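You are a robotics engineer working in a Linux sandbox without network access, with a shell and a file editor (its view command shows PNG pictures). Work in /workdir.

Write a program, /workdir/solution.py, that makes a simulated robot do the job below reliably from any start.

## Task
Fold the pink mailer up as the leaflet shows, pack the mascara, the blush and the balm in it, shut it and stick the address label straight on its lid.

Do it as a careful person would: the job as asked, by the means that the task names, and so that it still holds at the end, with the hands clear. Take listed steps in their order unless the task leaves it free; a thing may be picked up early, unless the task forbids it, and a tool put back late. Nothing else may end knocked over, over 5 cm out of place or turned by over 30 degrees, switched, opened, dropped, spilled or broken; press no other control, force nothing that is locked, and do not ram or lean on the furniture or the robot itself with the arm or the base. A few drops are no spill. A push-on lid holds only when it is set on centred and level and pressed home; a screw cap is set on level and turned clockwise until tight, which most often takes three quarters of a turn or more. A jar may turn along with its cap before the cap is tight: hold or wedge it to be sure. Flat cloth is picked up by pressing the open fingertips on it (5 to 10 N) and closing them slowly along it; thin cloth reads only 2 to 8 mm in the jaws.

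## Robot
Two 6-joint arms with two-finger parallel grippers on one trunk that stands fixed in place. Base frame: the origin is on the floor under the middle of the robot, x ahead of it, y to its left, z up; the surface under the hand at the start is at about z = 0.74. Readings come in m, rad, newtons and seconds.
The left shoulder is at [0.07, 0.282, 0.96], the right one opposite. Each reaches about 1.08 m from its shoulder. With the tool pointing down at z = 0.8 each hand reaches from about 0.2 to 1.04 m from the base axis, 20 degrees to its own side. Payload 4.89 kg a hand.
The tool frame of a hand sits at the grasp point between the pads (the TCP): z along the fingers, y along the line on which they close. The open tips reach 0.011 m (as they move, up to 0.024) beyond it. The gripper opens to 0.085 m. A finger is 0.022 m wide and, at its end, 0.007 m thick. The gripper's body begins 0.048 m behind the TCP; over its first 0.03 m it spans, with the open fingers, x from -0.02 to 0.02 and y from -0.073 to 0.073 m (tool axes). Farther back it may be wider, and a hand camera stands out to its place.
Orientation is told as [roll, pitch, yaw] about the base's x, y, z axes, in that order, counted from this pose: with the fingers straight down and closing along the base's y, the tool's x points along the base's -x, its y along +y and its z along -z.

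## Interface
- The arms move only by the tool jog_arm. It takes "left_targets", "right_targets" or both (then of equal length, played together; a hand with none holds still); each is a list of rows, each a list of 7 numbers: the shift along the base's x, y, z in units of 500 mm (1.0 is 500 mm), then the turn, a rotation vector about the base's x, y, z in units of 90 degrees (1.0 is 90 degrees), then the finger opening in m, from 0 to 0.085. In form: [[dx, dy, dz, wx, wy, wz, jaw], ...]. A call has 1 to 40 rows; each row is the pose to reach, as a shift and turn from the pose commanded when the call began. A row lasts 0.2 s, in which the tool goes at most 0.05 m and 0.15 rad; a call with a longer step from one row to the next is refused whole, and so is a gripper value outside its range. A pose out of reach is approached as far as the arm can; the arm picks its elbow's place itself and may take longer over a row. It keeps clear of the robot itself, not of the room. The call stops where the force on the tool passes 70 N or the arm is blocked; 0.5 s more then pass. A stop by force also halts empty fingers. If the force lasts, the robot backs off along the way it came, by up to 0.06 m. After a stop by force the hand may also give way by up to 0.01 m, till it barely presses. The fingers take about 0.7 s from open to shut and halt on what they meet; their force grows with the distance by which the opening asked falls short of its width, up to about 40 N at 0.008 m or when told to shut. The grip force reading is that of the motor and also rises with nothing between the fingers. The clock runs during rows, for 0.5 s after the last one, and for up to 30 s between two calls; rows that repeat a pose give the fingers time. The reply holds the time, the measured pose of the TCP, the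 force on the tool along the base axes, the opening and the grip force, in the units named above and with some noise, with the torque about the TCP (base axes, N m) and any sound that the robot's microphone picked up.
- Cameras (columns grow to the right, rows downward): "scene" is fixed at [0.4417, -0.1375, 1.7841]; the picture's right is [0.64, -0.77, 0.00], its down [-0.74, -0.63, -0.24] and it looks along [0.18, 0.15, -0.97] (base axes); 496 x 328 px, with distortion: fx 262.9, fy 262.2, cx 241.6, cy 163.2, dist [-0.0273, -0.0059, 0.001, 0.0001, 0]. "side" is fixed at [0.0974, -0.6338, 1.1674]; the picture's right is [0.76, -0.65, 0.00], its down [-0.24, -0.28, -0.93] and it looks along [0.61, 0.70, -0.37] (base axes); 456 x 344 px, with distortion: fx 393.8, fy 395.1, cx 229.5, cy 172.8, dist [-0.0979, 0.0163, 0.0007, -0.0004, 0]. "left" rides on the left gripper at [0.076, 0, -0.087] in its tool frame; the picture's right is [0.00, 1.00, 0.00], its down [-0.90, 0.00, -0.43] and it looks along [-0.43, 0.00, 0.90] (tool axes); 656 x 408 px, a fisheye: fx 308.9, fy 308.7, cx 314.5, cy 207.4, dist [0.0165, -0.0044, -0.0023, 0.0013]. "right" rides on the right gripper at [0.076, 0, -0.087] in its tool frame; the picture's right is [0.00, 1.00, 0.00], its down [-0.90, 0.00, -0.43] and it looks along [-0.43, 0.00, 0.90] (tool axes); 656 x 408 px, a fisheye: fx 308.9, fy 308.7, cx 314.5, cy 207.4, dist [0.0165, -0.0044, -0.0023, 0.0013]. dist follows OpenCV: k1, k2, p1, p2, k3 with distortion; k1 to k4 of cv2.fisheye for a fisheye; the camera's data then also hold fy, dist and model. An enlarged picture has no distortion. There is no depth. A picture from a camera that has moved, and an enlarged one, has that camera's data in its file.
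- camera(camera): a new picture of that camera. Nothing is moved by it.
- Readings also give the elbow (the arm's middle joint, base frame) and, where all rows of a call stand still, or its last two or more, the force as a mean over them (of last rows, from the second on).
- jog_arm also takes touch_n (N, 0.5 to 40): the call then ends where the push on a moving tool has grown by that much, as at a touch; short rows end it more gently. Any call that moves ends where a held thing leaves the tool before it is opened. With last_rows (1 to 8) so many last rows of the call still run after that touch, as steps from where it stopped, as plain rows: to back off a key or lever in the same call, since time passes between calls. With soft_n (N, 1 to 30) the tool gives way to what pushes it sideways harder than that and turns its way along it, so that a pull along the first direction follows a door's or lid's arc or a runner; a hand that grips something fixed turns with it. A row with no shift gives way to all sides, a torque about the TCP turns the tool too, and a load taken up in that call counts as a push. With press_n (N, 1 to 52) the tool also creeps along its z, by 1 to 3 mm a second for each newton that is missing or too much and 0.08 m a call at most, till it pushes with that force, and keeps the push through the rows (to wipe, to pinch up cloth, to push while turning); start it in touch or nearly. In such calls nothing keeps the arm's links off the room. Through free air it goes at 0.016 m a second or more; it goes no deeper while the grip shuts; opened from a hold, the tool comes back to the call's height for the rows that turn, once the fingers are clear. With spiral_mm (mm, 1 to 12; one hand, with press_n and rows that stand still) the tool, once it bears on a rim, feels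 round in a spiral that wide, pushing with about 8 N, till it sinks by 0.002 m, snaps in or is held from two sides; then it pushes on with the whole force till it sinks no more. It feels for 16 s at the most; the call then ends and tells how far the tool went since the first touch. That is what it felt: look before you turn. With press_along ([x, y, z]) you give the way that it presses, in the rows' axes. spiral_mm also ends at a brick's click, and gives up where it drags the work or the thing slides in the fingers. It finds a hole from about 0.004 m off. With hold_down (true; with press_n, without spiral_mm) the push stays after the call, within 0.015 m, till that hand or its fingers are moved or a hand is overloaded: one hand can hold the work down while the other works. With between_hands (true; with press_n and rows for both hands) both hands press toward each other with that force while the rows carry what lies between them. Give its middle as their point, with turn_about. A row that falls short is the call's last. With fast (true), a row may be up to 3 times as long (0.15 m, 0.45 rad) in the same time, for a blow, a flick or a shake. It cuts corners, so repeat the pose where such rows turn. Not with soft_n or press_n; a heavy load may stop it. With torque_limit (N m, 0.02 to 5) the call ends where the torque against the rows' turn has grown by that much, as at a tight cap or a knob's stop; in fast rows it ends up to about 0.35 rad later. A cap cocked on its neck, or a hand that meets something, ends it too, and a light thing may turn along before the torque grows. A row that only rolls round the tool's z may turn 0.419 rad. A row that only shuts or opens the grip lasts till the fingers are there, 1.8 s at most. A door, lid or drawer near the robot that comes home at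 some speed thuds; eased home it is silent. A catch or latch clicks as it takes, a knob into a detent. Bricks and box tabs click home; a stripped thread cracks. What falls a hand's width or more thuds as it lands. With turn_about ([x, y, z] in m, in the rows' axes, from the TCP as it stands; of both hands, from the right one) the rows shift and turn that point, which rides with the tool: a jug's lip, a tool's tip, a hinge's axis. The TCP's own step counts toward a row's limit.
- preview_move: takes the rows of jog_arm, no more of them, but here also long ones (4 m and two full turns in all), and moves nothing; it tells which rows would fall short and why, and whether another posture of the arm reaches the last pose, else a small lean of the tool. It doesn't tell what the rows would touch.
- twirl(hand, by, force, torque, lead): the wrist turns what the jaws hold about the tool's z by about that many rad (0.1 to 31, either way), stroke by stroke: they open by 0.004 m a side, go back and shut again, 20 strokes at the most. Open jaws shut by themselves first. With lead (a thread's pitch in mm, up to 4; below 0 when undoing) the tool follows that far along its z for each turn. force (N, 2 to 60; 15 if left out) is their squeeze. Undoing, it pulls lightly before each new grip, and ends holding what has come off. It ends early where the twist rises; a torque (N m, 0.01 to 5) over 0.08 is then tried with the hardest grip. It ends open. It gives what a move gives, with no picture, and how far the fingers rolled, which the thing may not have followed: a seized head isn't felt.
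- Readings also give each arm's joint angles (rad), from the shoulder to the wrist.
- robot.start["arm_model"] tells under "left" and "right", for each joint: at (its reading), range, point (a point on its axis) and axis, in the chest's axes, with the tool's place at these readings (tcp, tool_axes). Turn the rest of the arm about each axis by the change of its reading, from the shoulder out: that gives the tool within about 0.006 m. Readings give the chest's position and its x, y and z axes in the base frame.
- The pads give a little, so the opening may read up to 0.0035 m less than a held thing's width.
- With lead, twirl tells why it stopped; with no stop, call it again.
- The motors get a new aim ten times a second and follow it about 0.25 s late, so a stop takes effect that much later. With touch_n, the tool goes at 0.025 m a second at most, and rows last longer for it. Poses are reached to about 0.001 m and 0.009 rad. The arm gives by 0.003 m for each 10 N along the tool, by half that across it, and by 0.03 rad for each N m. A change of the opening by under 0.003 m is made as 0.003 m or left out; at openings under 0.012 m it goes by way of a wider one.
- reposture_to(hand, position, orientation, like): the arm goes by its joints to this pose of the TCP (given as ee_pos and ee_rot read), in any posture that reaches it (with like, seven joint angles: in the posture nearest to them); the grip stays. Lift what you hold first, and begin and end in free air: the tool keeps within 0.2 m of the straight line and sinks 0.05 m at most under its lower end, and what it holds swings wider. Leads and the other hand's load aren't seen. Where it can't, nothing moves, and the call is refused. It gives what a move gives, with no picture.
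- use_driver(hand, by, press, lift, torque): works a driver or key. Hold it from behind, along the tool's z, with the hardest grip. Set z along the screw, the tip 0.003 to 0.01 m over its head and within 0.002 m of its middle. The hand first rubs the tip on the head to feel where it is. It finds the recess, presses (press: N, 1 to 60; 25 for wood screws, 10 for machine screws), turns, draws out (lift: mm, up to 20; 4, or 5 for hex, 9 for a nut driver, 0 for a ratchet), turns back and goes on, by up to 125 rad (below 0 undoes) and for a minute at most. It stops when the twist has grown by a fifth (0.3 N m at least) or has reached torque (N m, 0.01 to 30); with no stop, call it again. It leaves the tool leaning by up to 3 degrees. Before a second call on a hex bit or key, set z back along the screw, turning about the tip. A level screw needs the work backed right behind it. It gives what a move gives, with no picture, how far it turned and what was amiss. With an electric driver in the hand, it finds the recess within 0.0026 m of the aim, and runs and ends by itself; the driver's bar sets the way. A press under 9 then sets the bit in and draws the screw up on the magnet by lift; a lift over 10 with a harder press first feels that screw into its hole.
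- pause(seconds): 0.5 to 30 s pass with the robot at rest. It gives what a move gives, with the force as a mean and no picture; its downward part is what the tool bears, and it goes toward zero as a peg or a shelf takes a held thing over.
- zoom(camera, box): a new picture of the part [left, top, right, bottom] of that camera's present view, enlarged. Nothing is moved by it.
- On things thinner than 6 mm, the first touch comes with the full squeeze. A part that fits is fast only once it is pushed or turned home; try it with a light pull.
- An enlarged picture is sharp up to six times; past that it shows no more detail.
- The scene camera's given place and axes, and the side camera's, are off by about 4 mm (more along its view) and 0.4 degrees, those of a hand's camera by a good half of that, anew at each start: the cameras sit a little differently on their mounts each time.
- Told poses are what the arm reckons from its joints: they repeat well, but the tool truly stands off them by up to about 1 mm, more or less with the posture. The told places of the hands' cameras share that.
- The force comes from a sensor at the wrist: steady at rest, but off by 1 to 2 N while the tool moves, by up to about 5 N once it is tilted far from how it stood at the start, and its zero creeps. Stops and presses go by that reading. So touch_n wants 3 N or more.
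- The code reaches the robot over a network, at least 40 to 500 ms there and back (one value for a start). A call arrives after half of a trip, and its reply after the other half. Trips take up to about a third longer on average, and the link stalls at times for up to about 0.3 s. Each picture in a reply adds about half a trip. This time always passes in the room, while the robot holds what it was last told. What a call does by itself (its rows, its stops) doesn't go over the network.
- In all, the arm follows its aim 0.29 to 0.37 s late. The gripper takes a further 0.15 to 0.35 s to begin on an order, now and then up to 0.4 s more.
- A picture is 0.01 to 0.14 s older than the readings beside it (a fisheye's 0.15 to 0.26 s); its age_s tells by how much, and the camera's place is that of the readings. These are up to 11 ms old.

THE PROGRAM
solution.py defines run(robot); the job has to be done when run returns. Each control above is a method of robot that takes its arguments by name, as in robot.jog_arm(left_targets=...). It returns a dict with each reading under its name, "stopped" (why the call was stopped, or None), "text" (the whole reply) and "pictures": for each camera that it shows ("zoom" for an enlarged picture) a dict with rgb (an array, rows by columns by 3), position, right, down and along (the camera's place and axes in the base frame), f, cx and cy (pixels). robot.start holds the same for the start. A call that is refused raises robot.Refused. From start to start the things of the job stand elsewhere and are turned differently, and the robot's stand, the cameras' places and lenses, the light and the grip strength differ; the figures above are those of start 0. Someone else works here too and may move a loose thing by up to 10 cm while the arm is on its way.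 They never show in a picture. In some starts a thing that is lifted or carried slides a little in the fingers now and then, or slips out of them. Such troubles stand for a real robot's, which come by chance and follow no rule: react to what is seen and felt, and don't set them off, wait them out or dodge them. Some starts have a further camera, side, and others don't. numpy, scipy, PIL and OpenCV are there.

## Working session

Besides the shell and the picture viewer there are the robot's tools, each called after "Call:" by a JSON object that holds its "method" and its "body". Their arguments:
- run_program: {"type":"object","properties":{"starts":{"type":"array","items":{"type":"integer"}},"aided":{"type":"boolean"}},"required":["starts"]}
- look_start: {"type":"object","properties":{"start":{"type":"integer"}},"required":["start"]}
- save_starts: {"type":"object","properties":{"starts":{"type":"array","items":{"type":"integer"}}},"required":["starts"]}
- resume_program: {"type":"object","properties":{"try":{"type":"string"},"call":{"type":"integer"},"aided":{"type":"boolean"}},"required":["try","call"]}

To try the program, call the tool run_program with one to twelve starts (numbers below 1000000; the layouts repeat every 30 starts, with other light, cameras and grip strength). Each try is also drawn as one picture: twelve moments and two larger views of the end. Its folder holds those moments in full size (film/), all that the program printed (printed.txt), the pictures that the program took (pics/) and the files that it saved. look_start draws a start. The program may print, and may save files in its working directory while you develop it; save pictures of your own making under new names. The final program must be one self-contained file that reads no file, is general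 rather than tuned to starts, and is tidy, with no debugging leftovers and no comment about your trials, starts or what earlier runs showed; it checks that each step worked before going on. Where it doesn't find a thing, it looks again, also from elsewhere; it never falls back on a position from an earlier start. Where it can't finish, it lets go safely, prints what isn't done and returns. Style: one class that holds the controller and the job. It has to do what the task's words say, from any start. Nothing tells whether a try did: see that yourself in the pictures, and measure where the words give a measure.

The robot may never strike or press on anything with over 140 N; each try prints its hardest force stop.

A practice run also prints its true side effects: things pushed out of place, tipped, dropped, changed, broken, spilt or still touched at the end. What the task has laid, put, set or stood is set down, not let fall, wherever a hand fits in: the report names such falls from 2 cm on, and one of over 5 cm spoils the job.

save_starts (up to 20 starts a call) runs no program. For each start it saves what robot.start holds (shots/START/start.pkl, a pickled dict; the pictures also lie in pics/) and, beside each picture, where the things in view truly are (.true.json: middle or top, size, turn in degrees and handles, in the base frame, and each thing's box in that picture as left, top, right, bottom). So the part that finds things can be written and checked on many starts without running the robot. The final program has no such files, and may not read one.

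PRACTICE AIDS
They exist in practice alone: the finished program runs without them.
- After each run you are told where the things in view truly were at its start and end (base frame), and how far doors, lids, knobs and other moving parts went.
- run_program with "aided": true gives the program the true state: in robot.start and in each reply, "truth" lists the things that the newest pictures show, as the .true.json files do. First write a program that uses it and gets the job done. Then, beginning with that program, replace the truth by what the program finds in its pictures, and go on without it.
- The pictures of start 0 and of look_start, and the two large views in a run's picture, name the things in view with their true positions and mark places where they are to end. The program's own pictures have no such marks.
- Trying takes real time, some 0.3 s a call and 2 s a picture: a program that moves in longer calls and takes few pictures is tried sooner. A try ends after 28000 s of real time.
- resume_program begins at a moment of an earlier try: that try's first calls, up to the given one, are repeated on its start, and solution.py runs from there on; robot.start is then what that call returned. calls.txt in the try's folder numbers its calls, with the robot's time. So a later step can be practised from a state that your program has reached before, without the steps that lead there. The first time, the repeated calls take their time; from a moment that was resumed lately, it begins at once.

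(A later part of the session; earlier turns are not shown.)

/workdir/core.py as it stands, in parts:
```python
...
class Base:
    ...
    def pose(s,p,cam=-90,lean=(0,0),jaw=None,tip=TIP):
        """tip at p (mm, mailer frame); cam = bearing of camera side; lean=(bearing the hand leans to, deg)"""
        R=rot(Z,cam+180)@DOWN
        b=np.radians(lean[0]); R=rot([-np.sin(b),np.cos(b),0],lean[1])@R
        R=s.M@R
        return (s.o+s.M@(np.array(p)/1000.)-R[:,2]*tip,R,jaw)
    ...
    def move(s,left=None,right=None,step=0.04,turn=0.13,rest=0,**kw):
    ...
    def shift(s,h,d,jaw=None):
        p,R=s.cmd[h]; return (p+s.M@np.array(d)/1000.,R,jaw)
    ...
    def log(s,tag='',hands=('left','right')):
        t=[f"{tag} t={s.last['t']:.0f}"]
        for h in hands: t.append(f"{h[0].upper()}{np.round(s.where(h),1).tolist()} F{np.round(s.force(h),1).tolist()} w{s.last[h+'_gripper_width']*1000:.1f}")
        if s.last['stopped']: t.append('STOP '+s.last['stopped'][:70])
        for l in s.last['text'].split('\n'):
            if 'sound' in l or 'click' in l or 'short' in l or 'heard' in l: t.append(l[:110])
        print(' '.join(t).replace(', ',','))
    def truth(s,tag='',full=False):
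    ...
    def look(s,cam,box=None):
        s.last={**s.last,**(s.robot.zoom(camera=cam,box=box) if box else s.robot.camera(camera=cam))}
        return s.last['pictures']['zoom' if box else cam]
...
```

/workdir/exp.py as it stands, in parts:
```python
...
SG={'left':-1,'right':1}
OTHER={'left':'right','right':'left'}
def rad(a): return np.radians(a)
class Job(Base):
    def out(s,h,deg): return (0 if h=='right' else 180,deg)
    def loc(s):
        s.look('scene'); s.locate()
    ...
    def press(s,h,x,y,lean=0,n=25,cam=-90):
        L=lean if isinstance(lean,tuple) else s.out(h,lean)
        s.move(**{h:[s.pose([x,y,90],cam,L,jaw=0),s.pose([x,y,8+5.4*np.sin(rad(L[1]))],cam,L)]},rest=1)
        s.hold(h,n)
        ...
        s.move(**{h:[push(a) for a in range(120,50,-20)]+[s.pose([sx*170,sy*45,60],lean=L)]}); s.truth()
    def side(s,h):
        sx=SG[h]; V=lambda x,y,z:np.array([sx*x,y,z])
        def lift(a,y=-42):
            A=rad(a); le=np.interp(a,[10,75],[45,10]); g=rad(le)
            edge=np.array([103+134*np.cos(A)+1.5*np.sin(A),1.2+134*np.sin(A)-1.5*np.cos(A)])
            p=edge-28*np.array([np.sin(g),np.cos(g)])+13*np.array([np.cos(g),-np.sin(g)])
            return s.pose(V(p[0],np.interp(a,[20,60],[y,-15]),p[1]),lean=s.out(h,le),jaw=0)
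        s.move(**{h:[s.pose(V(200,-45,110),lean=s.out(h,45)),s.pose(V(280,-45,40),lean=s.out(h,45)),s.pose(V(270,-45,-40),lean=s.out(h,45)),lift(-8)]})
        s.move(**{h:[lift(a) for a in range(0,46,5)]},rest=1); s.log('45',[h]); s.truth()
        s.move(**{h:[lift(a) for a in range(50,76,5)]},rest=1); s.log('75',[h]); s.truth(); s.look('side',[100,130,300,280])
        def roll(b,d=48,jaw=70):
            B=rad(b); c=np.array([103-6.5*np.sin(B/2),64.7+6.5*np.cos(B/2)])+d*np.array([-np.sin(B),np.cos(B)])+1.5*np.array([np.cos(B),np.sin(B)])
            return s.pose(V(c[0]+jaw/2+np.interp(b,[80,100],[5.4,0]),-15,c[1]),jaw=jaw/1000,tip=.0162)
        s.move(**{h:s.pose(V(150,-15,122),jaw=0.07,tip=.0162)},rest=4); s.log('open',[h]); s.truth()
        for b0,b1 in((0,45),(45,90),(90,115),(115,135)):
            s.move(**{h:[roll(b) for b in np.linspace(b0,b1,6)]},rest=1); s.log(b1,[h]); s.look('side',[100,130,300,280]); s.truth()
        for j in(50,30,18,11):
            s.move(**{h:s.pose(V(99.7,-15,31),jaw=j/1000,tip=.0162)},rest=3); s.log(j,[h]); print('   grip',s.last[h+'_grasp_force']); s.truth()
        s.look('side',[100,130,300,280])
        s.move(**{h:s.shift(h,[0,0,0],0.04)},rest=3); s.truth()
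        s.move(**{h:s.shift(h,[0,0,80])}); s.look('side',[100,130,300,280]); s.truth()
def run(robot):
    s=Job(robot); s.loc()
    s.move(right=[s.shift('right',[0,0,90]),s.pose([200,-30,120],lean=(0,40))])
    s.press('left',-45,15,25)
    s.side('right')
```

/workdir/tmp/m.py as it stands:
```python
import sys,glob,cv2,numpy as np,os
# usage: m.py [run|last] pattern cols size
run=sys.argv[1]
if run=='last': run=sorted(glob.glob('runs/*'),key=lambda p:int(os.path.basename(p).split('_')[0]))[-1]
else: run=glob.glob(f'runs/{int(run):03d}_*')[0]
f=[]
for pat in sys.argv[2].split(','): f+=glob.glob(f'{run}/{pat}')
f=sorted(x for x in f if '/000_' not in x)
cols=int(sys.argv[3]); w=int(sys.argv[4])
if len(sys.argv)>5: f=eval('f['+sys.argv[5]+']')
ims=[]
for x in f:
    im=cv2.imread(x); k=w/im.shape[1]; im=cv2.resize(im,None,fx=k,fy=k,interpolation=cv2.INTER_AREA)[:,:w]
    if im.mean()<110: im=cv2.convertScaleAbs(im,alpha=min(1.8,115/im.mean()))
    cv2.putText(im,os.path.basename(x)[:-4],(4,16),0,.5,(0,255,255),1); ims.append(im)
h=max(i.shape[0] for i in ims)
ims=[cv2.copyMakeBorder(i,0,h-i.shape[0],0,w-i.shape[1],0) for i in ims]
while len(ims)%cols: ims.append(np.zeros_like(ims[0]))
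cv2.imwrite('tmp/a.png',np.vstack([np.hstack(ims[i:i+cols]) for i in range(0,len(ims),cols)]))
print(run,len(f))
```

Call:
{"method": "resume_program", "body": {"try": "027_start0", "call": 77, "aided": true}}

```text
start 0: the program ran to its end; ended at 208 s after 25 calls; force stops 0; side effects: gv box is still touched; picture: runs/028_start0/film.png
truly, at the start (base frame, m): pink mailer middle [0.607, 0.121, 0.741], turned -96.0 degrees; mascara middle [0.802, 0.377, 0.749], turned -144.0 degrees; pink mailer inside top [0.611, 0.12, 0.743], turned -96.0 degrees; blush middle [0.52, 0.375, 0.748], turned -165.0 degrees; balm middle [0.535, -0.276, 0.748], turned 145.0 degrees; address label middle [0.731, -0.249, 0.815], turned -53.0 degrees; pink mailer left inner wall middle [0.629, 0.324, 0.741], turned to 0.0 degrees (shut 90.0, open 0.0); pink mailer left wall top middle [0.626, 0.29, 0.741], turned to 0.0 degrees (shut 90.0, open 0.0); pink mailer left back ear middle [0.712, 0.237, 0.741], turned to 0.0 degrees (shut 90.0, open 0.0); pink mailer left outer wall middle [0.622, 0.255, 0.741], turned to 0.0 degrees (shut 90.0, open 0.0); pink mailer right inner wall middle [0.585, -0.082, 0.741], turned to 0.0 degrees (shut 90.0, open 0.0); pink mailer right wall top middle [0.589, -0.048, 0.741], turned to 0.0 degrees (shut 90.0, open 0.0); label feeder middle [0.759, -0.229, 0.777], turned -53.0 degrees; pink mailer left lid wing middle [0.804, 0.215, 0.741], turned to 0.0 degrees (shut 90.0, open 0.0); pink mailer right outer wall middle [0.592, -0.013, 0.741], turned to 0.0 degrees (shut 90.0, open 0.0); pink mailer left front ear middle [0.53, 0.257, 0.741], turned to -0.0 degrees (shut 90.0, open 0.0)
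truly, at the end (base frame, m): pink mailer middle [0.459, 0.093, 0.741], turned -89.0 degrees; mascara middle [0.802, 0.377, 0.749], turned -144.0 degrees; pink mailer inside top [0.463, 0.093, 0.743], turned -89.0 degrees; blush middle [0.52, 0.375, 0.748], turned -165.0 degrees; balm middle [0.535, -0.276, 0.748], turned 145.0 degrees; address label middle [0.731, -0.249, 0.815], turned -53.0 degrees; pink mailer right inner wall middle [0.461, -0.033, 0.825], turned to 54.0 degrees (shut 90.0, open 0.0); pink mailer left back ear middle [0.512, 0.205, 0.78], turned to 63.7 degrees (shut 90.0, open 0.0); pink mailer right wall top middle [0.461, -0.048, 0.796], turned to 14.1 degrees (shut 90.0, open 0.0); pink mailer back wall middle [0.536, 0.094, 0.769], turned to 61.1 degrees (shut 90.0, open 0.0); pink mailer left outer wall middle [0.457, 0.228, 0.742], turned to 0.3 degrees (shut 90.0, open 0.0); pink mailer left front ear middle [0.405, 0.2, 0.78], turned to 71.8 degrees (shut 90.0, open 0.0); pink mailer right front ear middle [0.407, -0.016, 0.781], turned to 72.1 degrees (shut 90.0, open 0.0); pink mailer right outer wall middle [0.461, -0.029, 0.767], turned to 54.6 degrees (shut 90.0, open 0.0); pink mailer front wall middle [0.383, 0.092, 0.769], turned to 61.6 degrees (shut 90.0, open 0.0); pink mailer right back ear middle [0.514, -0.016, 0.78], turned to 68.8 degrees (shut 90.0, open 0.0)
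truly, parts that move: pink mailer left inner wall turns from 90 (shut) to 0 (open) degrees: 0 at the start, 0 to 0 on the way, -0 at the end; pink mailer left wall top turns from 90 (shut) to 0 (open) degrees: 0 at the start, 0 to 0 on the way, -0 at the end; pink mailer left back ear turns from 90 (shut) to 0 (open) degrees: 0 at the start, -0.7 to 135 on the way, 63.7 at the end; pink mailer left outer wall turns from 90 (shut) to 0 (open) degrees: 0 at the start, 0 to 0.3 on the way, 0.3 at the end; pink mailer right inner wall turns from 90 (shut) to 0 (open) degrees: 0 at the start, 0 to 92 on the way, 54 at the end; pink mailer right wall top turns from 90 (shut) to 0 (open) degrees: 0 at the start, 0 to 26.6 on the way, 14.1 at the end; pink mailer left lid wing turns from 90 (shut) to 0 (open) degrees: 0 at the start, 0 to 34.1 on the way, 15.6 at the end; pink mailer right outer wall turns from 90 (shut) to 0 (open) degrees: 0 at the start, 0 to 100 on the way, 54.6 at the end
45 t=165 R[198.4,-25.5,64.4] F[0.2,0.4,-0.7] w0.0
     M[0.459, 0.092, 0.741] -89.0 tilt0 RIwall=9 LBear=65 RWtop=10 Bwall=60 LFear=72 ROwall=36 Fwall=62 RFear=72
75 t=167 R[147.4,-15.9,100.2] F[1.1,0.1,0.2] w0.0
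     M[0.459, 0.092, 0.741] -89.0 tilt0 RIwall=7 RWtop=8 LBear=65 Bwall=60 LFear=72 ROwall=67 RFear=77 Fwall=62 RBear=76
open t=169 R[150.3,-15.6,114.3] F[0.5,0.1,0.1] w70.0
     M[0.459, 0.092, 0.741] -89.0 tilt0 RIwall=6 LBear=65 Bwall=60 RWtop=7 LFear=72 Fwall=62 RFear=87 ROwall=84
45 t=171 R[108.1,-15.5,98.4] F[1.1,0.4,1.5] w70.0
     M[0.459, 0.092, 0.741] -89.0 tilt0 RIwall=13 RWtop=14 LBear=65 Bwall=60 LFear=72 ROwall=99 RFear=108 Fwall=62 RBear=107
90 t=173 R[88.2,-14.7,64.9] F[0.7,0.7,3.6] w70.4
     M[0.459, 0.092, 0.741] -89.0 tilt0 RWtop=27 RIwall=49 ROwall=100 RFear=113 LBear=65 Bwall=60 RBear=111 LFear=72 Fwall=62
115 t=176 R[88.2,-14.9,43.4] F[-0.6,-0.6,4.6] w74.1
     M[0.459, 0.092, 0.741] -89.0 tilt0 RIwall=74 RWtop=20 ROwall=78 RFear=83 LBear=65 RBear=85 Bwall=58 LFear=72 Fwall=62
135 t=178 R[94.8,-14.1,31.0] F[-3.4,0.1,10.2] w74.1
     M[0.459, 0.092, 0.741] -89.0 tilt0 RIwall=78 RWtop=20 ROwall=74 RFear=81 RBear=81 LBear=65 Bwall=60 LFear=72 Fwall=62
50 t=180 R[98.0,-14.1,28.4] F[-4.4,-0.1,12.4] w59.6
   grip 18.1
     M[0.459, 0.092, 0.741] -89.0 tilt0 RIwall=88 ROwall=76 RWtop=12 RFear=82 RBear=82 LBear=65 Bwall=60 LFear=72 Fwall=62
30 t=186 R[98.8,-14.0,27.2] F[-2.3,1.1,10.4] w60.1
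   grip 17.2
     M[0.459, 0.092, 0.741] -89.0 tilt0 RIwall=91 ROwall=75 RWtop=12 RFear=82 RBear=82 LBear=64 Bwall=61 LFear=72 Fwall=62
18 t=193 R[99.0,-13.9,27.2] F[-1.3,1.1,10.1] w60.1
   grip 16.8
     M[0.459, 0.092, 0.741] -89.0 tilt0 RIwall=92 ROwall=75 RWtop=10 RFear=82 RBear=82 LBear=64 Bwall=61 LFear=72 Fwall=62
11 t=199 R[99.1,-13.9,27.3] F[-0.2,1.6,8.8] w59.6
   grip 17.2
     M[0.459, 0.092, 0.741] -89.0 tilt0 RIwall=92 ROwall=75 RWtop=10 RFear=82 RBear=82 LBear=64 Bwall=61 LFear=72 Fwall=62
     M[0.459, 0.092, 0.741] -89.0 tilt0 RIwall=91 ROwall=75 RWtop=11 RFear=82 RBear=82 LBear=64 Bwall=61 LFear=72 Fwall=62
     M[0.459, 0.093, 0.741] -89.0 tilt0 RIwall=54 LBear=64 RWtop=14 Bwall=61 LFear=72 RFear=72 ROwall=55 Fwall=62 RBear=69
```

```bash
cd /workdir && python tmp/m.py last 'pics/*zoom.png' 3 520; cat runs/028_start0/calls.txt | tail -25 | tr '\n' ';'
```

```text
runs/028_start0 8
78 152.1 s camera;79 154.8 s jog_arm;80 157.0 s jog_arm;81 159.1 s jog_arm;82 161.6 s jog_arm;83 164.6 s jog_arm;84 166.7 s jog_arm;85 166.8 s zoom;86 168.8 s jog_arm;87 170.9 s jog_arm;88 171.0 s zoom;89 173.2 s jog_arm;90 173.3 s zoom;91 176.2 s jog_arm;92 176.2 s zoom;93 178.4 s jog_arm;94 178.5 s zoom;95 180.1 s jog_arm;96 186.5 s jog_arm;97 192.8 s jog_arm;98 199.1 s jog_arm;99 199.2 s zoom;100 206.4 s jog_arm;101 207.6 s jog_arm;102 207.7 s zoom;
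```

View /workdir/tmp/a.png

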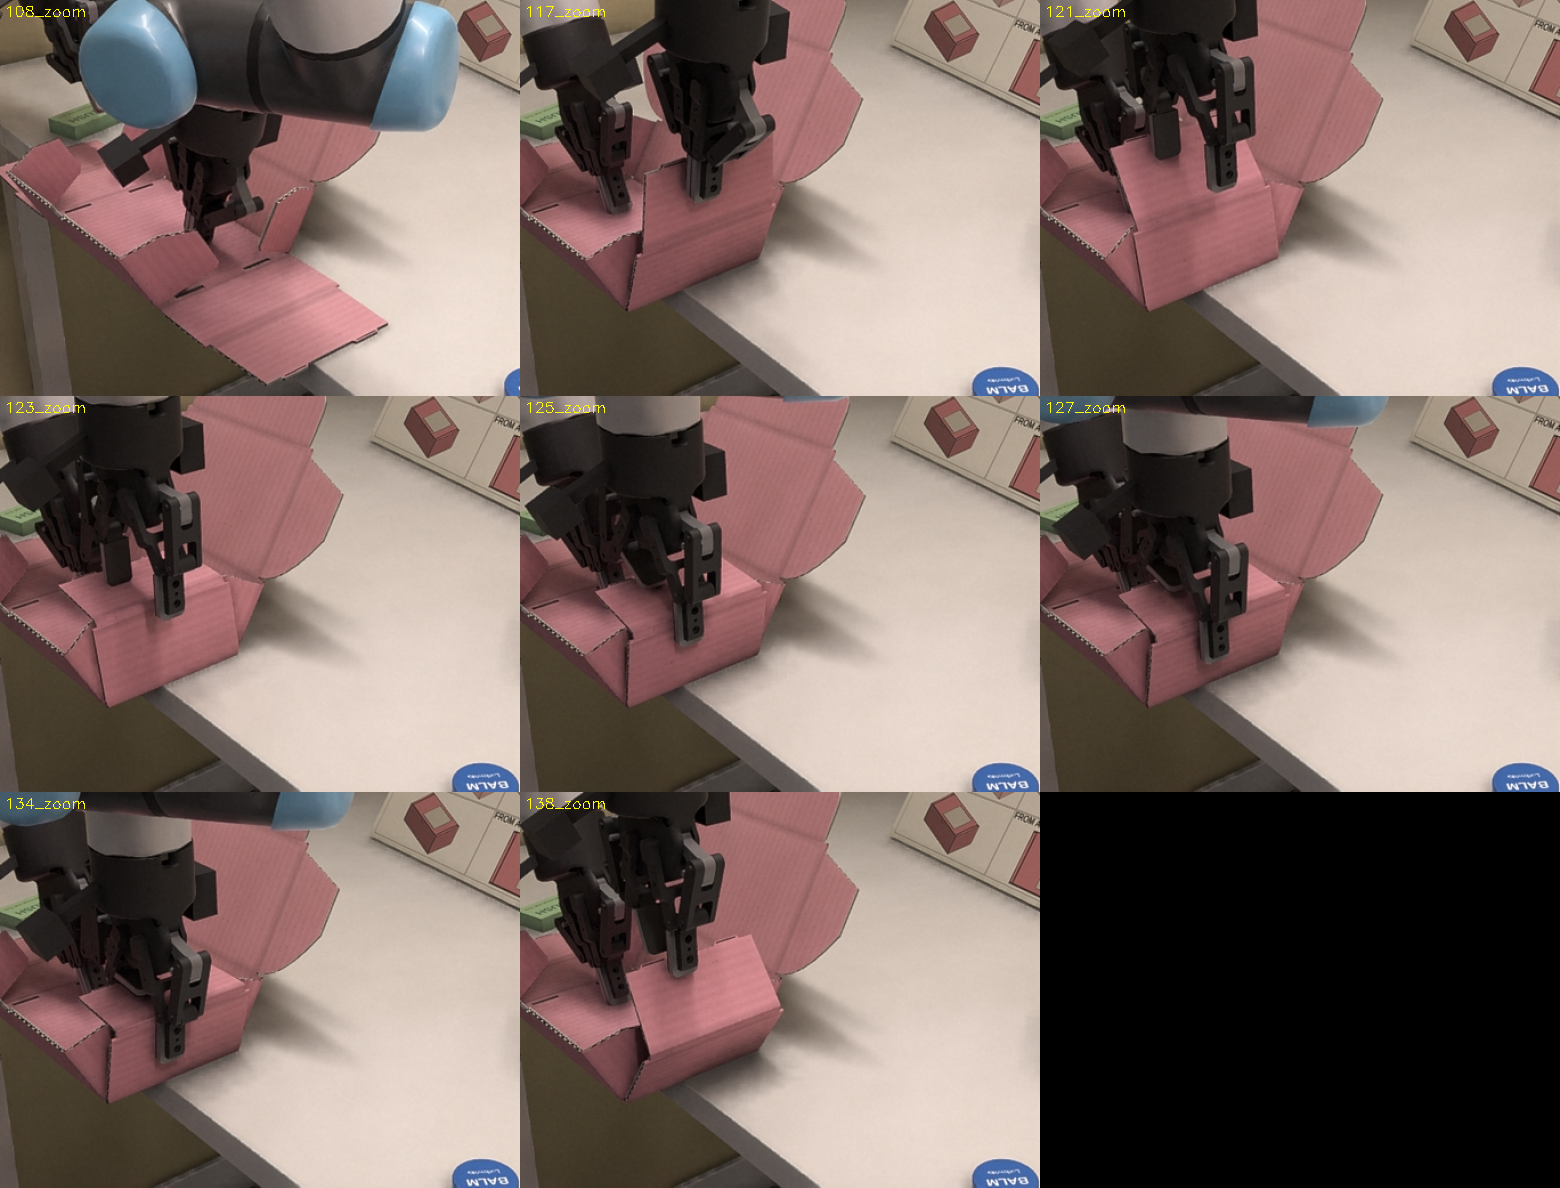

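```bash
cd /workdir
python - <<'E'
s=open('exp.py').read()
b=s.index("def run(")
s=s[:b]+'''    def upright(s,h):
        sx=SG[h]; cam=90+90*-sx
        at=lambda z,j,tip:s.pose([sx*112,0,z],cam=cam,jaw=j,tip=tip)
        s.move(**{h:[s.pose([sx*150,0,130],cam=-90+45*sx),at(110,.07,.0162),at(74,.07,.0162)]},rest=1); s.log('over',[h]); s.truth()
        for z,j,tip in((64,.07,.0162),(58,.055,.02),(52,.04,.0225),(46,.028,.0235),(42,.028,.0235)):
            s.move(**{h:at(z,j,tip)},rest=2,step=0.004); s.log(z,[h]); s.truth()
        s.look('side',[80,130,280,280])
def run(robot):
    s=Job(robot); s.loc()
    s.move(right=[s.shift('right',[0,0,90]),s.pose([200,-30,120],lean=(0,40))])
    s.upright('left')
    s.side('right')
'''
s=s.replace("""        for b0,b1 in((0,45),(45,90),(90,115),(115,135)):""","""        for b0,b1 in((0,90),(90,115),(115,135)):""")
s=s.replace("s.log(j,[h]); print('   grip',s.last[h+'_grasp_force']); s.truth()","s.log(f\"{j} g{s.last[h+'_grasp_force']}\",[h]); s.truth()").replace("tip=.0162)},rest=3); s.log(f","tip=.0162)},rest=0); s.log(f")
s=s.replace("rest=1); s.log('45',[h]); s.truth()","rest=1)").replace("s.log('open',[h]); s.truth()","")
open('exp.py','w').write(s)
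E
cat core.py exp.py > solution.py
```

```text
(no output)
```

Call:
{"method": "resume_program", "body": {"try": "027_start0", "call": 77, "aided": true}}

```text
start 0: the program ran to its end; ended at 194 s after 28 calls; force stops 0; side effects: gv box left front ear is still touched; gv box left dust is still touched; gv box left back ear is still touched; picture: runs/029_start0/film.png
truly, at the start (base frame, m): pink mailer middle [0.607, 0.121, 0.741], turned -96.0 degrees; mascara middle [0.802, 0.377, 0.749], turned -144.0 degrees; pink mailer inside top [0.611, 0.12, 0.743], turned -96.0 degrees; blush middle [0.52, 0.375, 0.748], turned -165.0 degrees; balm middle [0.535, -0.276, 0.748], turned 145.0 degrees; address label middle [0.731, -0.249, 0.815], turned -53.0 degrees; pink mailer left inner wall middle [0.629, 0.324, 0.741], turned to 0.0 degrees (shut 90.0, open 0.0); pink mailer left wall top middle [0.626, 0.29, 0.741], turned to 0.0 degrees (shut 90.0, open 0.0); pink mailer left back ear middle [0.712, 0.237, 0.741], turned to 0.0 degrees (shut 90.0, open 0.0); pink mailer left outer wall middle [0.622, 0.255, 0.741], turned to 0.0 degrees (shut 90.0, open 0.0); pink mailer right inner wall middle [0.585, -0.082, 0.741], turned to 0.0 degrees (shut 90.0, open 0.0); pink mailer right wall top middle [0.589, -0.048, 0.741], turned to 0.0 degrees (shut 90.0, open 0.0); label feeder middle [0.759, -0.229, 0.777], turned -53.0 degrees; pink mailer left lid wing middle [0.804, 0.215, 0.741], turned to 0.0 degrees (shut 90.0, open 0.0); pink mailer right outer wall middle [0.592, -0.013, 0.741], turned to 0.0 degrees (shut 90.0, open 0.0); pink mailer left front ear middle [0.53, 0.257, 0.741], turned to -0.0 degrees (shut 90.0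, open 0.0)
truly, at the end (base frame, m): pink mailer middle [0.464, 0.091, 0.751], turned -86.0 degrees; mascara middle [0.802, 0.377, 0.749], turned -144.0 degrees; pink mailer inside top [0.468, 0.092, 0.753], turned -86.0 degrees; blush middle [0.52, 0.375, 0.748], turned -165.0 degrees; balm middle [0.535, -0.276, 0.748], turned 145.0 degrees; address label middle [0.731, -0.249, 0.815], turned -53.0 degrees; pink mailer left back ear middle [0.493, 0.204, 0.772], turned to 72.7 degrees (shut 90.0, open 0.0); pink mailer left front ear middle [0.422, 0.199, 0.771], turned to 73.2 degrees (shut 90.0, open 0.0); pink mailer left outer wall middle [0.455, 0.226, 0.741], turned to 5.4 degrees (shut 90.0, open 0.0); pink mailer right front ear middle [0.435, -0.016, 0.791], turned to 72.3 degrees (shut 90.0, open 0.0); pink mailer left lid wing middle [0.522, 0.222, 0.864], turned to 7.1 degrees (shut 90.0, open 0.0); pink mailer left wall top middle [0.453, 0.26, 0.741], turned to -0.0 degrees (shut 90.0, open 0.0); pink mailer right lid wing middle [0.539, -0.007, 0.885], turned to 0.4 degrees (shut 90.0, open 0.0); pink mailer right back ear middle [0.507, -0.013, 0.792], turned to 68.3 degrees (shut 90.0, open 0.0); pink mailer right outer wall middle [0.472, -0.043, 0.763], turned to -1.7 degrees (shut 90.0, open 0.0); pink mailer left inner wall middle [0.451, 0.295, 0.742], turned to -0.0 degrees (shut 90.0, open 0.0)
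truly, parts that move: pink mailer left inner wall turns from 90 (shut) to 0 (open) degrees: 0 at the start, 0 to 0 on the way, -0 at the end; pink mailer left wall top turns from 90 (shut) to 0 (open) degrees: 0 at the start, 0 to 0 on the way, -0 at the end; pink mailer left back ear turns from 90 (shut) to 0 (open) degrees: 0 at the start, 0 to 80.9 on the way, 72.7 at the end; pink mailer left outer wall turns from 90 (shut) to 0 (open) degrees: 0 at the start, 0 to 12.9 on the way, 5.4 at the end; pink mailer right inner wall turns from 90 (shut) to 0 (open) degrees: 0 at the start, -0.2 to 14.8 on the way, -0.2 at the end; pink mailer right wall top turns from 90 (shut) to 0 (open) degrees: 0 at the start, 0 to 88.3 on the way, 48 at the end; pink mailer left lid wing turns from 90 (shut) to 0 (open) degrees: 0 at the start, 0 to 15.6 on the way, 7.1 at the end; pink mailer right outer wall turns from 90 (shut) to 0 (open) degrees: 0 at the start, -1.7 to 10.9 on the way, -1.7 at the end
over t=159 L[-111.9,0.3,65.8] F[-0.5,-0.1,0.3] w70.4
     M[0.459, 0.092, 0.741] -89.0 tilt0 LBear=70 LFear=72 LLwing=16 RFear=72 Bwall=60
64 t=161 L[-112.2,1.1,57.9] F[-1.1,-0.1,5.8] w71.3
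     M[0.459, 0.092, 0.741] -89.0 tilt0 LBear=70 LFear=72 LLwing=16 RFear=72 Bwall=62
58 t=163 L[-112.2,0.8,55.8] F[-1.0,0.0,4.9] w55.6
     M[0.459, 0.092, 0.741] -89.0 tilt0 LBear=70 LFear=72 LLwing=16 Bwall=73 RFear=72
52 t=165 L[-111.8,1.2,52.0] F[-1.5,-0.4,4.7] w39.6
     M[0.459, 0.092, 0.741] -89.0 tilt0 LBear=70 LFear=72 LLwing=16 Bwall=82 Fwall=84
46 t=166 L[-111.7,1.4,48.4] F[-2.2,-0.1,7.3] w29.3
     M[0.459, 0.092, 0.741] -89.0 tilt0 LBear=70 LFear=72 LLwing=8 Bwall=88 Fwall=89
42 t=168 L[-111.9,1.8,45.7] F[-1.4,-0.9,11.7] w29.3
     M[0.459, 0.092, 0.742] -89.0 tilt0 LBear=70 LFear=72 LLwing=2 Bwall=90 Fwall=92
75 t=176 R[147.5,-15.2,100.3] F[2.6,-0.2,-0.4] w0.0
     M[0.464, 0.094, 0.764] -86.0 tilt13 RIwall=11 LBear=81 LFear=81 RWtop=88 LOwall=13 RFear=73 ROwall=11 LLwing=8 RBear=68
90 t=180 R[88.3,-15.4,62.9] F[-0.0,-0.2,0.3] w70.0
     M[0.464, 0.092, 0.758] -86.0 tilt9 RFear=72 LBear=77 LFear=78 RBear=68 ROwall=-1 LOwall=9 LLwing=8 RWtop=48
115 t=182 R[89.0,-15.2,41.5] F[-0.0,-0.4,0.3] w70.0
     M[0.464, 0.092, 0.758] -86.0 tilt9 RFear=72 LBear=77 LFear=78 ROwall=-1 RBear=68 LOwall=9 RWtop=48 LLwing=8
135 t=185 R[97.5,-15.1,26.4] F[-0.2,-0.2,0.3] w70.0
     M[0.464, 0.092, 0.755] -86.0 tilt8 RFear=72 ROwall=-1 LBear=75 LFear=76 RBear=68 LOwall=8 RWtop=48 LLwing=8
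50 g0.0 t=186 R[100.0,-14.8,23.5] F[-0.1,-0.3,0.2] w50.0
     M[0.464, 0.092, 0.752] -86.0 tilt6 RFear=72 ROwall=-2 LBear=74 LFear=74 RBear=68 LOwall=6 RWtop=48 LLwing=8
30 g0.0 t=188 R[100.1,-15.0,23.1] F[0.1,-0.3,-0.2] w30.0
     M[0.464, 0.091, 0.751] -86.0 tilt5 RFear=74 ROwall=-2 LBear=73 LFear=73 RBear=68 LOwall=5 RWtop=48 LLwing=7
18 g0.1 t=189 R[100.1,-15.0,23.2] F[0.2,-0.1,0.2] w18.1
     M[0.464, 0.091, 0.751] -86.0 tilt5 RFear=81 ROwall=-2 LBear=73 LFear=73 RBear=68 LOwall=5 RWtop=48 LLwing=7
11 g0.3 t=190 R[100.2,-15.0,23.3] F[0.2,-0.2,-0.1] w11.2
     M[0.464, 0.091, 0.751] -86.0 tilt5 RFear=85 ROwall=-2 LBear=73 LFear=73 RBear=68 LOwall=5 RWtop=48 LLwing=7
     M[0.464, 0.091, 0.751] -86.0 tilt5 RFear=72 ROwall=-2 LBear=73 LFear=73 RBear=68 LOwall=5 RWtop=48 LLwing=7
     M[0.464, 0.091, 0.751] -86.0 tilt5 LBear=73 LFear=73 LOwall=5 RFear=72 LLwing=7 RBear=68 ROwall=-2
```

```bash
cd /workdir
python - <<'E'
s=open('exp.py').read()
a=s.index("    def side(s,h):")
s=s[:a]+'''    def side(s,h,first=True):
        sx=SG[h]; V=lambda x,y,z:np.array([sx*x,y,z])
        def lift(a,y=-42):
            A=rad(a); le=np.interp(a,[10,75],[45,10]); g=rad(le)
            edge=np.array([103+134*np.cos(A)+1.5*np.sin(A),1.2+134*np.sin(A)-1.5*np.cos(A)])
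            p=edge-28*np.array([np.sin(g),np.cos(g)])+13*np.array([np.cos(g),-np.sin(g)])
            return s.pose(V(p[0],np.interp(a,[20,60],[y,-10]),p[1]),lean=s.out(h,le),jaw=0)
        s.move(**{h:[s.pose(V(200,-45,110),lean=s.out(h,45)),s.pose(V(280,-45,40),lean=s.out(h,45)),s.pose(V(270,-45,-40),lean=s.out(h,45)),lift(-8)]})
        s.move(**{h:[lift(a) for a in range(0,76,5)]})
        def roll(b,d=47):
            B=rad(b); c=np.array([103-6.5*np.sin(B/2),64.7+6.5*np.cos(B/2)])+d*np.array([-np.sin(B),np.cos(B)])+1.5*np.array([np.cos(B),np.sin(B)])
            x=c[0]+np.interp(b,[80,100],[5.4,0]); jaw=60 if b<=100 else float(np.clip(105.5-x,10.5,60))
            return s.pose(V(x+jaw/2,-10,c[1]),jaw=jaw/1000,tip=reach(jaw))
        s.move(**{h:s.pose(V(145,-10,120),jaw=0.06,tip=reach(60))},rest=2)
        s.move(**{h:[roll(b) for b in np.linspace(0,100,11)]},rest=1); s.log(100,[h]); s.truth()
        if first:
            o=OTHER[h]; s.move(**{o:s.shift(o,[-sx*30,0,100])}); s.truth('let go'); s.upright(o)
        for b in(115,130,145,160,170,180):
            s.move(**{h:roll(b)},step=0.005); s.log(f"{b} g{s.last[h+'_grasp_force']}",[h]); s.truth()
            if b in(130,160,180): s.look('side',[100,130,300,280])
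        s.move(**{h:s.shift(h,[0,0,0],0.04)}); s.truth()
        s.move(**{h:s.shift(h,[0,0,80])}); s.look('side',[100,130,300,280]); s.truth()
        s.move(**{o:s.shift(o,[0,0,80])}); s.look('side',[100,130,300,280]); s.truth()
    def upright(s,h):
        sx=SG[h]; cam=90+90*-sx
        at=lambda z,j,x=112,le=0:s.pose([sx*x,0,z],cam=cam,lean=(-90,le),jaw=j/1000,tip=reach(j))
        s.move(**{h:[s.pose([sx*130,0,130],cam=-90+45*sx),at(110,70),at(74,70)]},rest=1)
        s.move(**{h:[at(64,70),at(58,55,111,2),at(52,40,108,4),at(46,28,105,5),at(43,28,103,5)]},rest=1,step=0.002); s.log('upright',[h]); s.truth()
def reach(j): return np.interp(j,[0,15,30,50,70,85],[23.8,24.3,23.3,21,16.2,11])/1000
def run(robot):
    s=Job(robot); s.loc()
    s.move(right=[s.shift('right',[0,0,90]),s.pose([200,-30,120],lean=(0,40))])
    s.press('left',-45,15,25)
    s.side('right')
'''
open('exp.py','w').write(s)
E
cat core.py exp.py > solution.py
```

```text
(no output)
```

Call:
{"method": "resume_program", "body": {"try": "027_start0", "call": 77, "aided": true}}

```text
start 0: the program ran to its end; ended at 193 s after 25 calls; force stops 0; side effects: none; picture: runs/030_start0/film.png
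truly, at the start (base frame, m): pink mailer middle [0.607, 0.121, 0.741], turned -96.0 degrees; mascara middle [0.802, 0.377, 0.749], turned -144.0 degrees; pink mailer inside top [0.611, 0.12, 0.743], turned -96.0 degrees; blush middle [0.52, 0.375, 0.748], turned -165.0 degrees; balm middle [0.535, -0.276, 0.748], turned 145.0 degrees; address label middle [0.731, -0.249, 0.815], turned -53.0 degrees; pink mailer left inner wall middle [0.629, 0.324, 0.741], turned to 0.0 degrees (shut 90.0, open 0.0); pink mailer left wall top middle [0.626, 0.29, 0.741], turned to 0.0 degrees (shut 90.0, open 0.0); pink mailer left back ear middle [0.712, 0.237, 0.741], turned to 0.0 degrees (shut 90.0, open 0.0); pink mailer left outer wall middle [0.622, 0.255, 0.741], turned to 0.0 degrees (shut 90.0, open 0.0); pink mailer right inner wall middle [0.585, -0.082, 0.741], turned to 0.0 degrees (shut 90.0, open 0.0); pink mailer right wall top middle [0.589, -0.048, 0.741], turned to 0.0 degrees (shut 90.0, open 0.0); label feeder middle [0.759, -0.229, 0.777], turned -53.0 degrees; pink mailer left lid wing middle [0.804, 0.215, 0.741], turned to 0.0 degrees (shut 90.0, open 0.0); pink mailer right outer wall middle [0.592, -0.013, 0.741], turned to 0.0 degrees (shut 90.0, open 0.0); pink mailer left front ear middle [0.53, 0.257, 0.741], turned to -0.0 degrees (shut 90.0, open 0.0)
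truly, at the end (base frame, m): pink mailer middle [0.455, 0.111, 0.741], turned -89.0 degrees; mascara middle [0.802, 0.377, 0.749], turned -144.0 degrees; pink mailer inside top [0.459, 0.111, 0.743], turned -89.0 degrees; blush middle [0.52, 0.375, 0.748], turned -165.0 degrees; balm middle [0.535, -0.276, 0.748], turned 145.0 degrees; address label middle [0.731, -0.249, 0.815], turned -53.0 degrees; pink mailer right inner wall middle [0.458, -0.012, 0.826], turned to 53.9 degrees (shut 90.0, open 0.0); pink mailer right wall top middle [0.458, -0.029, 0.797], turned to 14.8 degrees (shut 90.0, open 0.0); pink mailer right front ear middle [0.411, 0.002, 0.779], turned to 74.7 degrees (shut 90.0, open 0.0); pink mailer right outer wall middle [0.458, -0.01, 0.768], turned to 56.1 degrees (shut 90.0, open 0.0); pink mailer right back ear middle [0.511, 0.002, 0.78], turned to 69.9 degrees (shut 90.0, open 0.0); pink mailer left front ear middle [0.405, 0.218, 0.779], turned to 71.8 degrees (shut 90.0, open 0.0); pink mailer left back ear middle [0.507, 0.223, 0.78], turned to 64.6 degrees (shut 90.0, open 0.0); pink mailer left lid wing middle [0.569, 0.228, 0.853], turned to 15.6 degrees (shut 90.0, open 0.0); pink mailer right lid wing middle [0.58, -0.002, 0.85], turned to 0.4 degrees (shut 90.0, open 0.0); pink mailer lid middle [0.577, 0.113, 0.849], turned to -0.7 degrees (shut 90.0, open 0.0)
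truly, parts that move: pink mailer left inner wall turns from 90 (shut) to 0 (open) degrees: 0 at the start, 0 to 0 on the way, -0 at the end; pink mailer left wall top turns from 90 (shut) to 0 (open) degrees: 0 at the start, 0 to 0 on the way, -0 at the end; pink mailer left back ear turns from 90 (shut) to 0 (open) degrees: 0 at the start, 0 to 70.1 on the way, 64.6 at the end; pink mailer left outer wall turns from 90 (shut) to 0 (open) degrees: 0 at the start, 0 to 0.3 on the way, 0.3 at the end; pink mailer right inner wall turns from 90 (shut) to 0 (open) degrees: 0 at the start, 0 to 96.8 on the way, 53.9 at the end; pink mailer right wall top turns from 90 (shut) to 0 (open) degrees: 0 at the start, 0 to 29.6 on the way, 14.8 at the end; pink mailer left lid wing turns from 90 (shut) to 0 (open) degrees: 0 at the start, 0 to 15.6 on the way, 15.6 at the end; pink mailer right outer wall turns from 90 (shut) to 0 (open) degrees: 0 at the start, 0 to 100.4 on the way, 56.1 at the end
100 t=170 R[79.8,-10.3,61.5] F[-3.0,-2.3,9.8] w61.6
     M[0.459, 0.092, 0.741] -89.0 tilt0 RWtop=23 RIwall=58 ROwall=100 RFear=112 LBear=65 RBear=112 Bwall=60 LFear=72 Fwall=62
    let go M[0.46, 0.091, 0.741] -89.0 tilt0 RWtop=24 RIwall=60 ROwall=100 RFear=112 RBear=112 LBear=65 LFear=72 LLwing=16 Fwall=61
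upright t=179 L[-102.7,0.8,43.7] F[-1.2,0.9,3.8] w29.5
     M[0.461, 0.091, 0.742] -88.0 tilt2 RIwall=63 RWtop=30 LFear=80 ROwall=90 RFear=90 LBear=65 RBear=101 Fwall=85
115 g12.1 t=180 R[80.8,-8.9,53.5] F[4.8,-1.1,17.4] w56.0
     M[0.46, 0.09, 0.742] -88.0 tilt0 RIwall=77 RWtop=18 LFear=79 ROwall=92 RFear=109 LBear=65 RBear=102 Fwall=85
130 g7.8 t=182 R[84.0,-9.9,39.9] F[4.4,-1.2,11.4] w50.4
     M[0.459, 0.094, 0.742] -88.0 tilt1 RWtop=20 RIwall=75 ROwall=90 RFear=91 LFear=82 LBear=65 RBear=99 Fwall=86
145 g13.8 t=184 R[86.0,-8.9,35.7] F[0.9,-0.4,19.9] w46.1
     M[0.459, 0.095, 0.742] -88.0 tilt1 RWtop=12 RIwall=86 ROwall=90 RFear=90 LFear=82 LBear=65 RBear=97 Fwall=87
160 g14.4 t=185 R[87.8,-8.5,33.1] F[-10.1,-0.9,26.3] w46.3
     M[0.459, 0.095, 0.742] -88.0 tilt1 RWtop=9 RIwall=92 ROwall=89 RFear=89 LFear=82 LBear=65 RBear=95 Fwall=87
170 g14.5 t=186 R[90.4,-8.2,31.9] F[-10.5,-2.0,28.6] w46.3
     M[0.458, 0.092, 0.742] -87.0 tilt1 RWtop=7 RIwall=95 ROwall=89 RFear=89 LFear=79 LBear=65 RBear=94 Fwall=87
180 g15.1 t=187 R[94.1,-8.1,31.1] F[-12.7,-1.9,28.7] w46.8
     M[0.459, 0.088, 0.742] -87.0 tilt1 RWtop=6 RIwall=97 ROwall=89 RFear=90 LFear=75 LBear=65 RBear=94 Fwall=88
     M[0.456, 0.091, 0.741] -86.0 tilt0 RWtop=22 RIwall=81 ROwall=88 RFear=89 LBear=65 LFear=72 RBear=89 Fwall=72
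     M[0.455, 0.111, 0.741] -89.0 tilt0 RIwall=54 LFear=72 LBear=65 RWtop=15 RFear=75 ROwall=56 RBear=70 Fwall=70
     M[0.455, 0.111, 0.741] -89.0 tilt0 RIwall=54 RWtop=15 RFear=75 ROwall=56 RBear=70 LFear=72 LBear=65 LLwing=16 lid=-1
```

```bash
cd /workdir && python tmp/m.py last 'pics/*zoom.png' 3 560 0:3
```

```text
runs/030_start0 3
```

View /workdir/tmp/a.png

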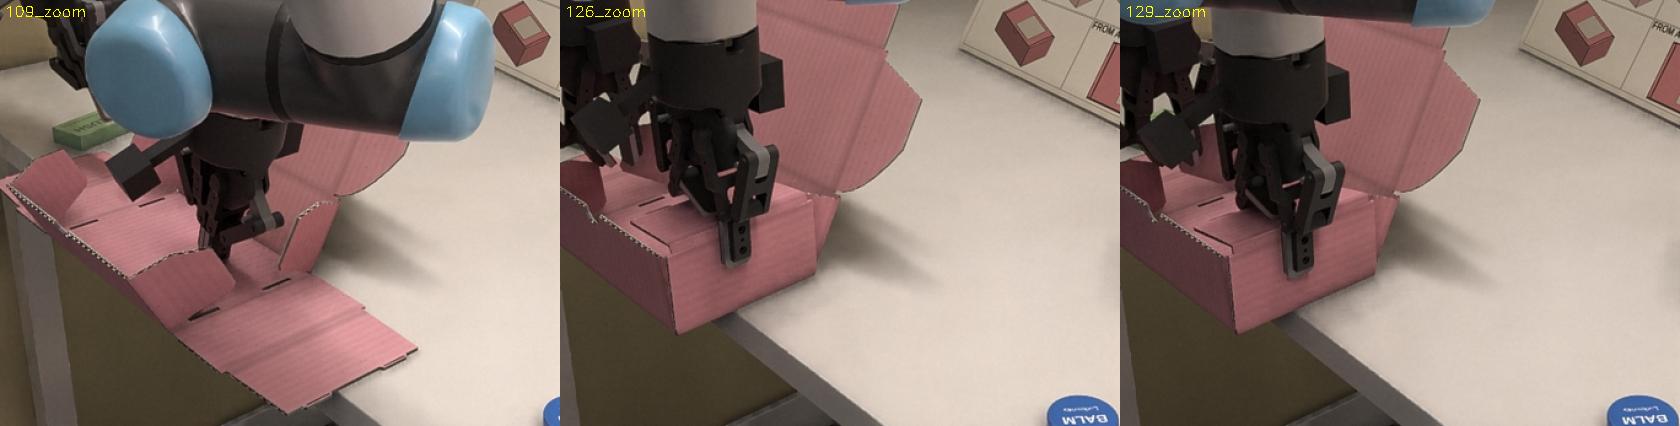

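```bash
cd /workdir && python - <<'E'
s=open('exp.py').read()
a=s.index("        def roll(b,d=47):")
s=s[:a]+'''        def face(a,b,d=46):
            A=rad(a); B=rad(a+b); H=rad(a+b*np.interp(b,[90,180],[.25,.5])); u=lambda q:np.array([np.cos(q),np.sin(q)])
            return np.array([103,1.2])+63.5*u(A)+6.5*u(H)+d*u(B)+1.5*u(B-np.pi/2)
        def shut(a,b):
            c=face(a,b); return s.pose(V(c[0]+5.4,-10,c[1]),lean=s.out(h,12))
        def roll(a,b):
            c=face(a,b); x=c[0]+np.interp(b,[80,100],[5.4,0]); jaw=60 if b<=100 else float(np.clip(105.5-x,10.5,60))
            return s.pose(V(x+jaw/2,-10,c[1]),jaw=jaw/1000,tip=reach(jaw))
        s.move(**{h:[shut(90,b) for b in range(0,71,10)]+[shut(85,85)]},rest=1); s.log('creased',[h]); s.truth()
        s.move(**{h:[shut(70,70),shut(55,55),shut(45,45)]}); s.truth('off')
        if first:
            o=OTHER[h]; s.move(**{o:s.shift(o,[-sx*30,0,100]),h:roll(42,45)}); s.upright(o)
        s.move(**{h:[roll(a,a) for a in range(50,91,5)]},rest=1); s.log(90,[h]); s.truth()
        for b in(110,130,145,160,170,180):
            s.move(**{h:roll(90,b)},step=0.005); s.log(f"{b} g{s.last[h+'_grasp_force']}",[h]); s.truth()
            if b in(130,160,180): s.look('side',[100,130,300,280])
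        s.move(**{h:s.shift(h,[0,0,0],0.04)}); s.truth()
        s.move(**{h:s.shift(h,[0,0,80])}); s.look('side',[100,130,300,280]); s.truth()
        s.move(**{o:s.shift(o,[0,0,80])}); s.look('side',[100,130,300,280]); s.truth()
    def upright(s,h):
        sx=SG[h]; cam=90+90*-sx
        at=lambda z,j,x=116,le=0:s.pose([sx*x,0,z],cam=cam,lean=(-90,le),jaw=j/1000,tip=reach(j))
        s.move(**{h:[s.pose([sx*130,0,130],cam=-90+45*sx),at(110,84),at(74,84)]},rest=1)
        s.move(**{h:[at(63,84),at(60,68,115,1),at(56,54,114,2),at(51,40,112,3),at(46,28,110,4),at(43,26,108,4)]},rest=1,step=0.002); s.log('upright',[h]); s.truth(); s.look('side',[80,130,280,280]); s.truth()
def reach(j): return np.interp(j,[0,15,30,50,70,85],[23.8,24.3,23.3,21,16.2,11])/1000
def run(robot):
    s=Job(robot); s.loc()
    s.move(right=[s.shift('right',[0,0,90]),s.pose([200,-30,120],lean=(0,40))])
    s.press('left',-35,5,20)
    s.side('right')
'''
open('exp.py','w').write(s)
E
cat core.py exp.py > solution.py
```

```text
(no output)
```

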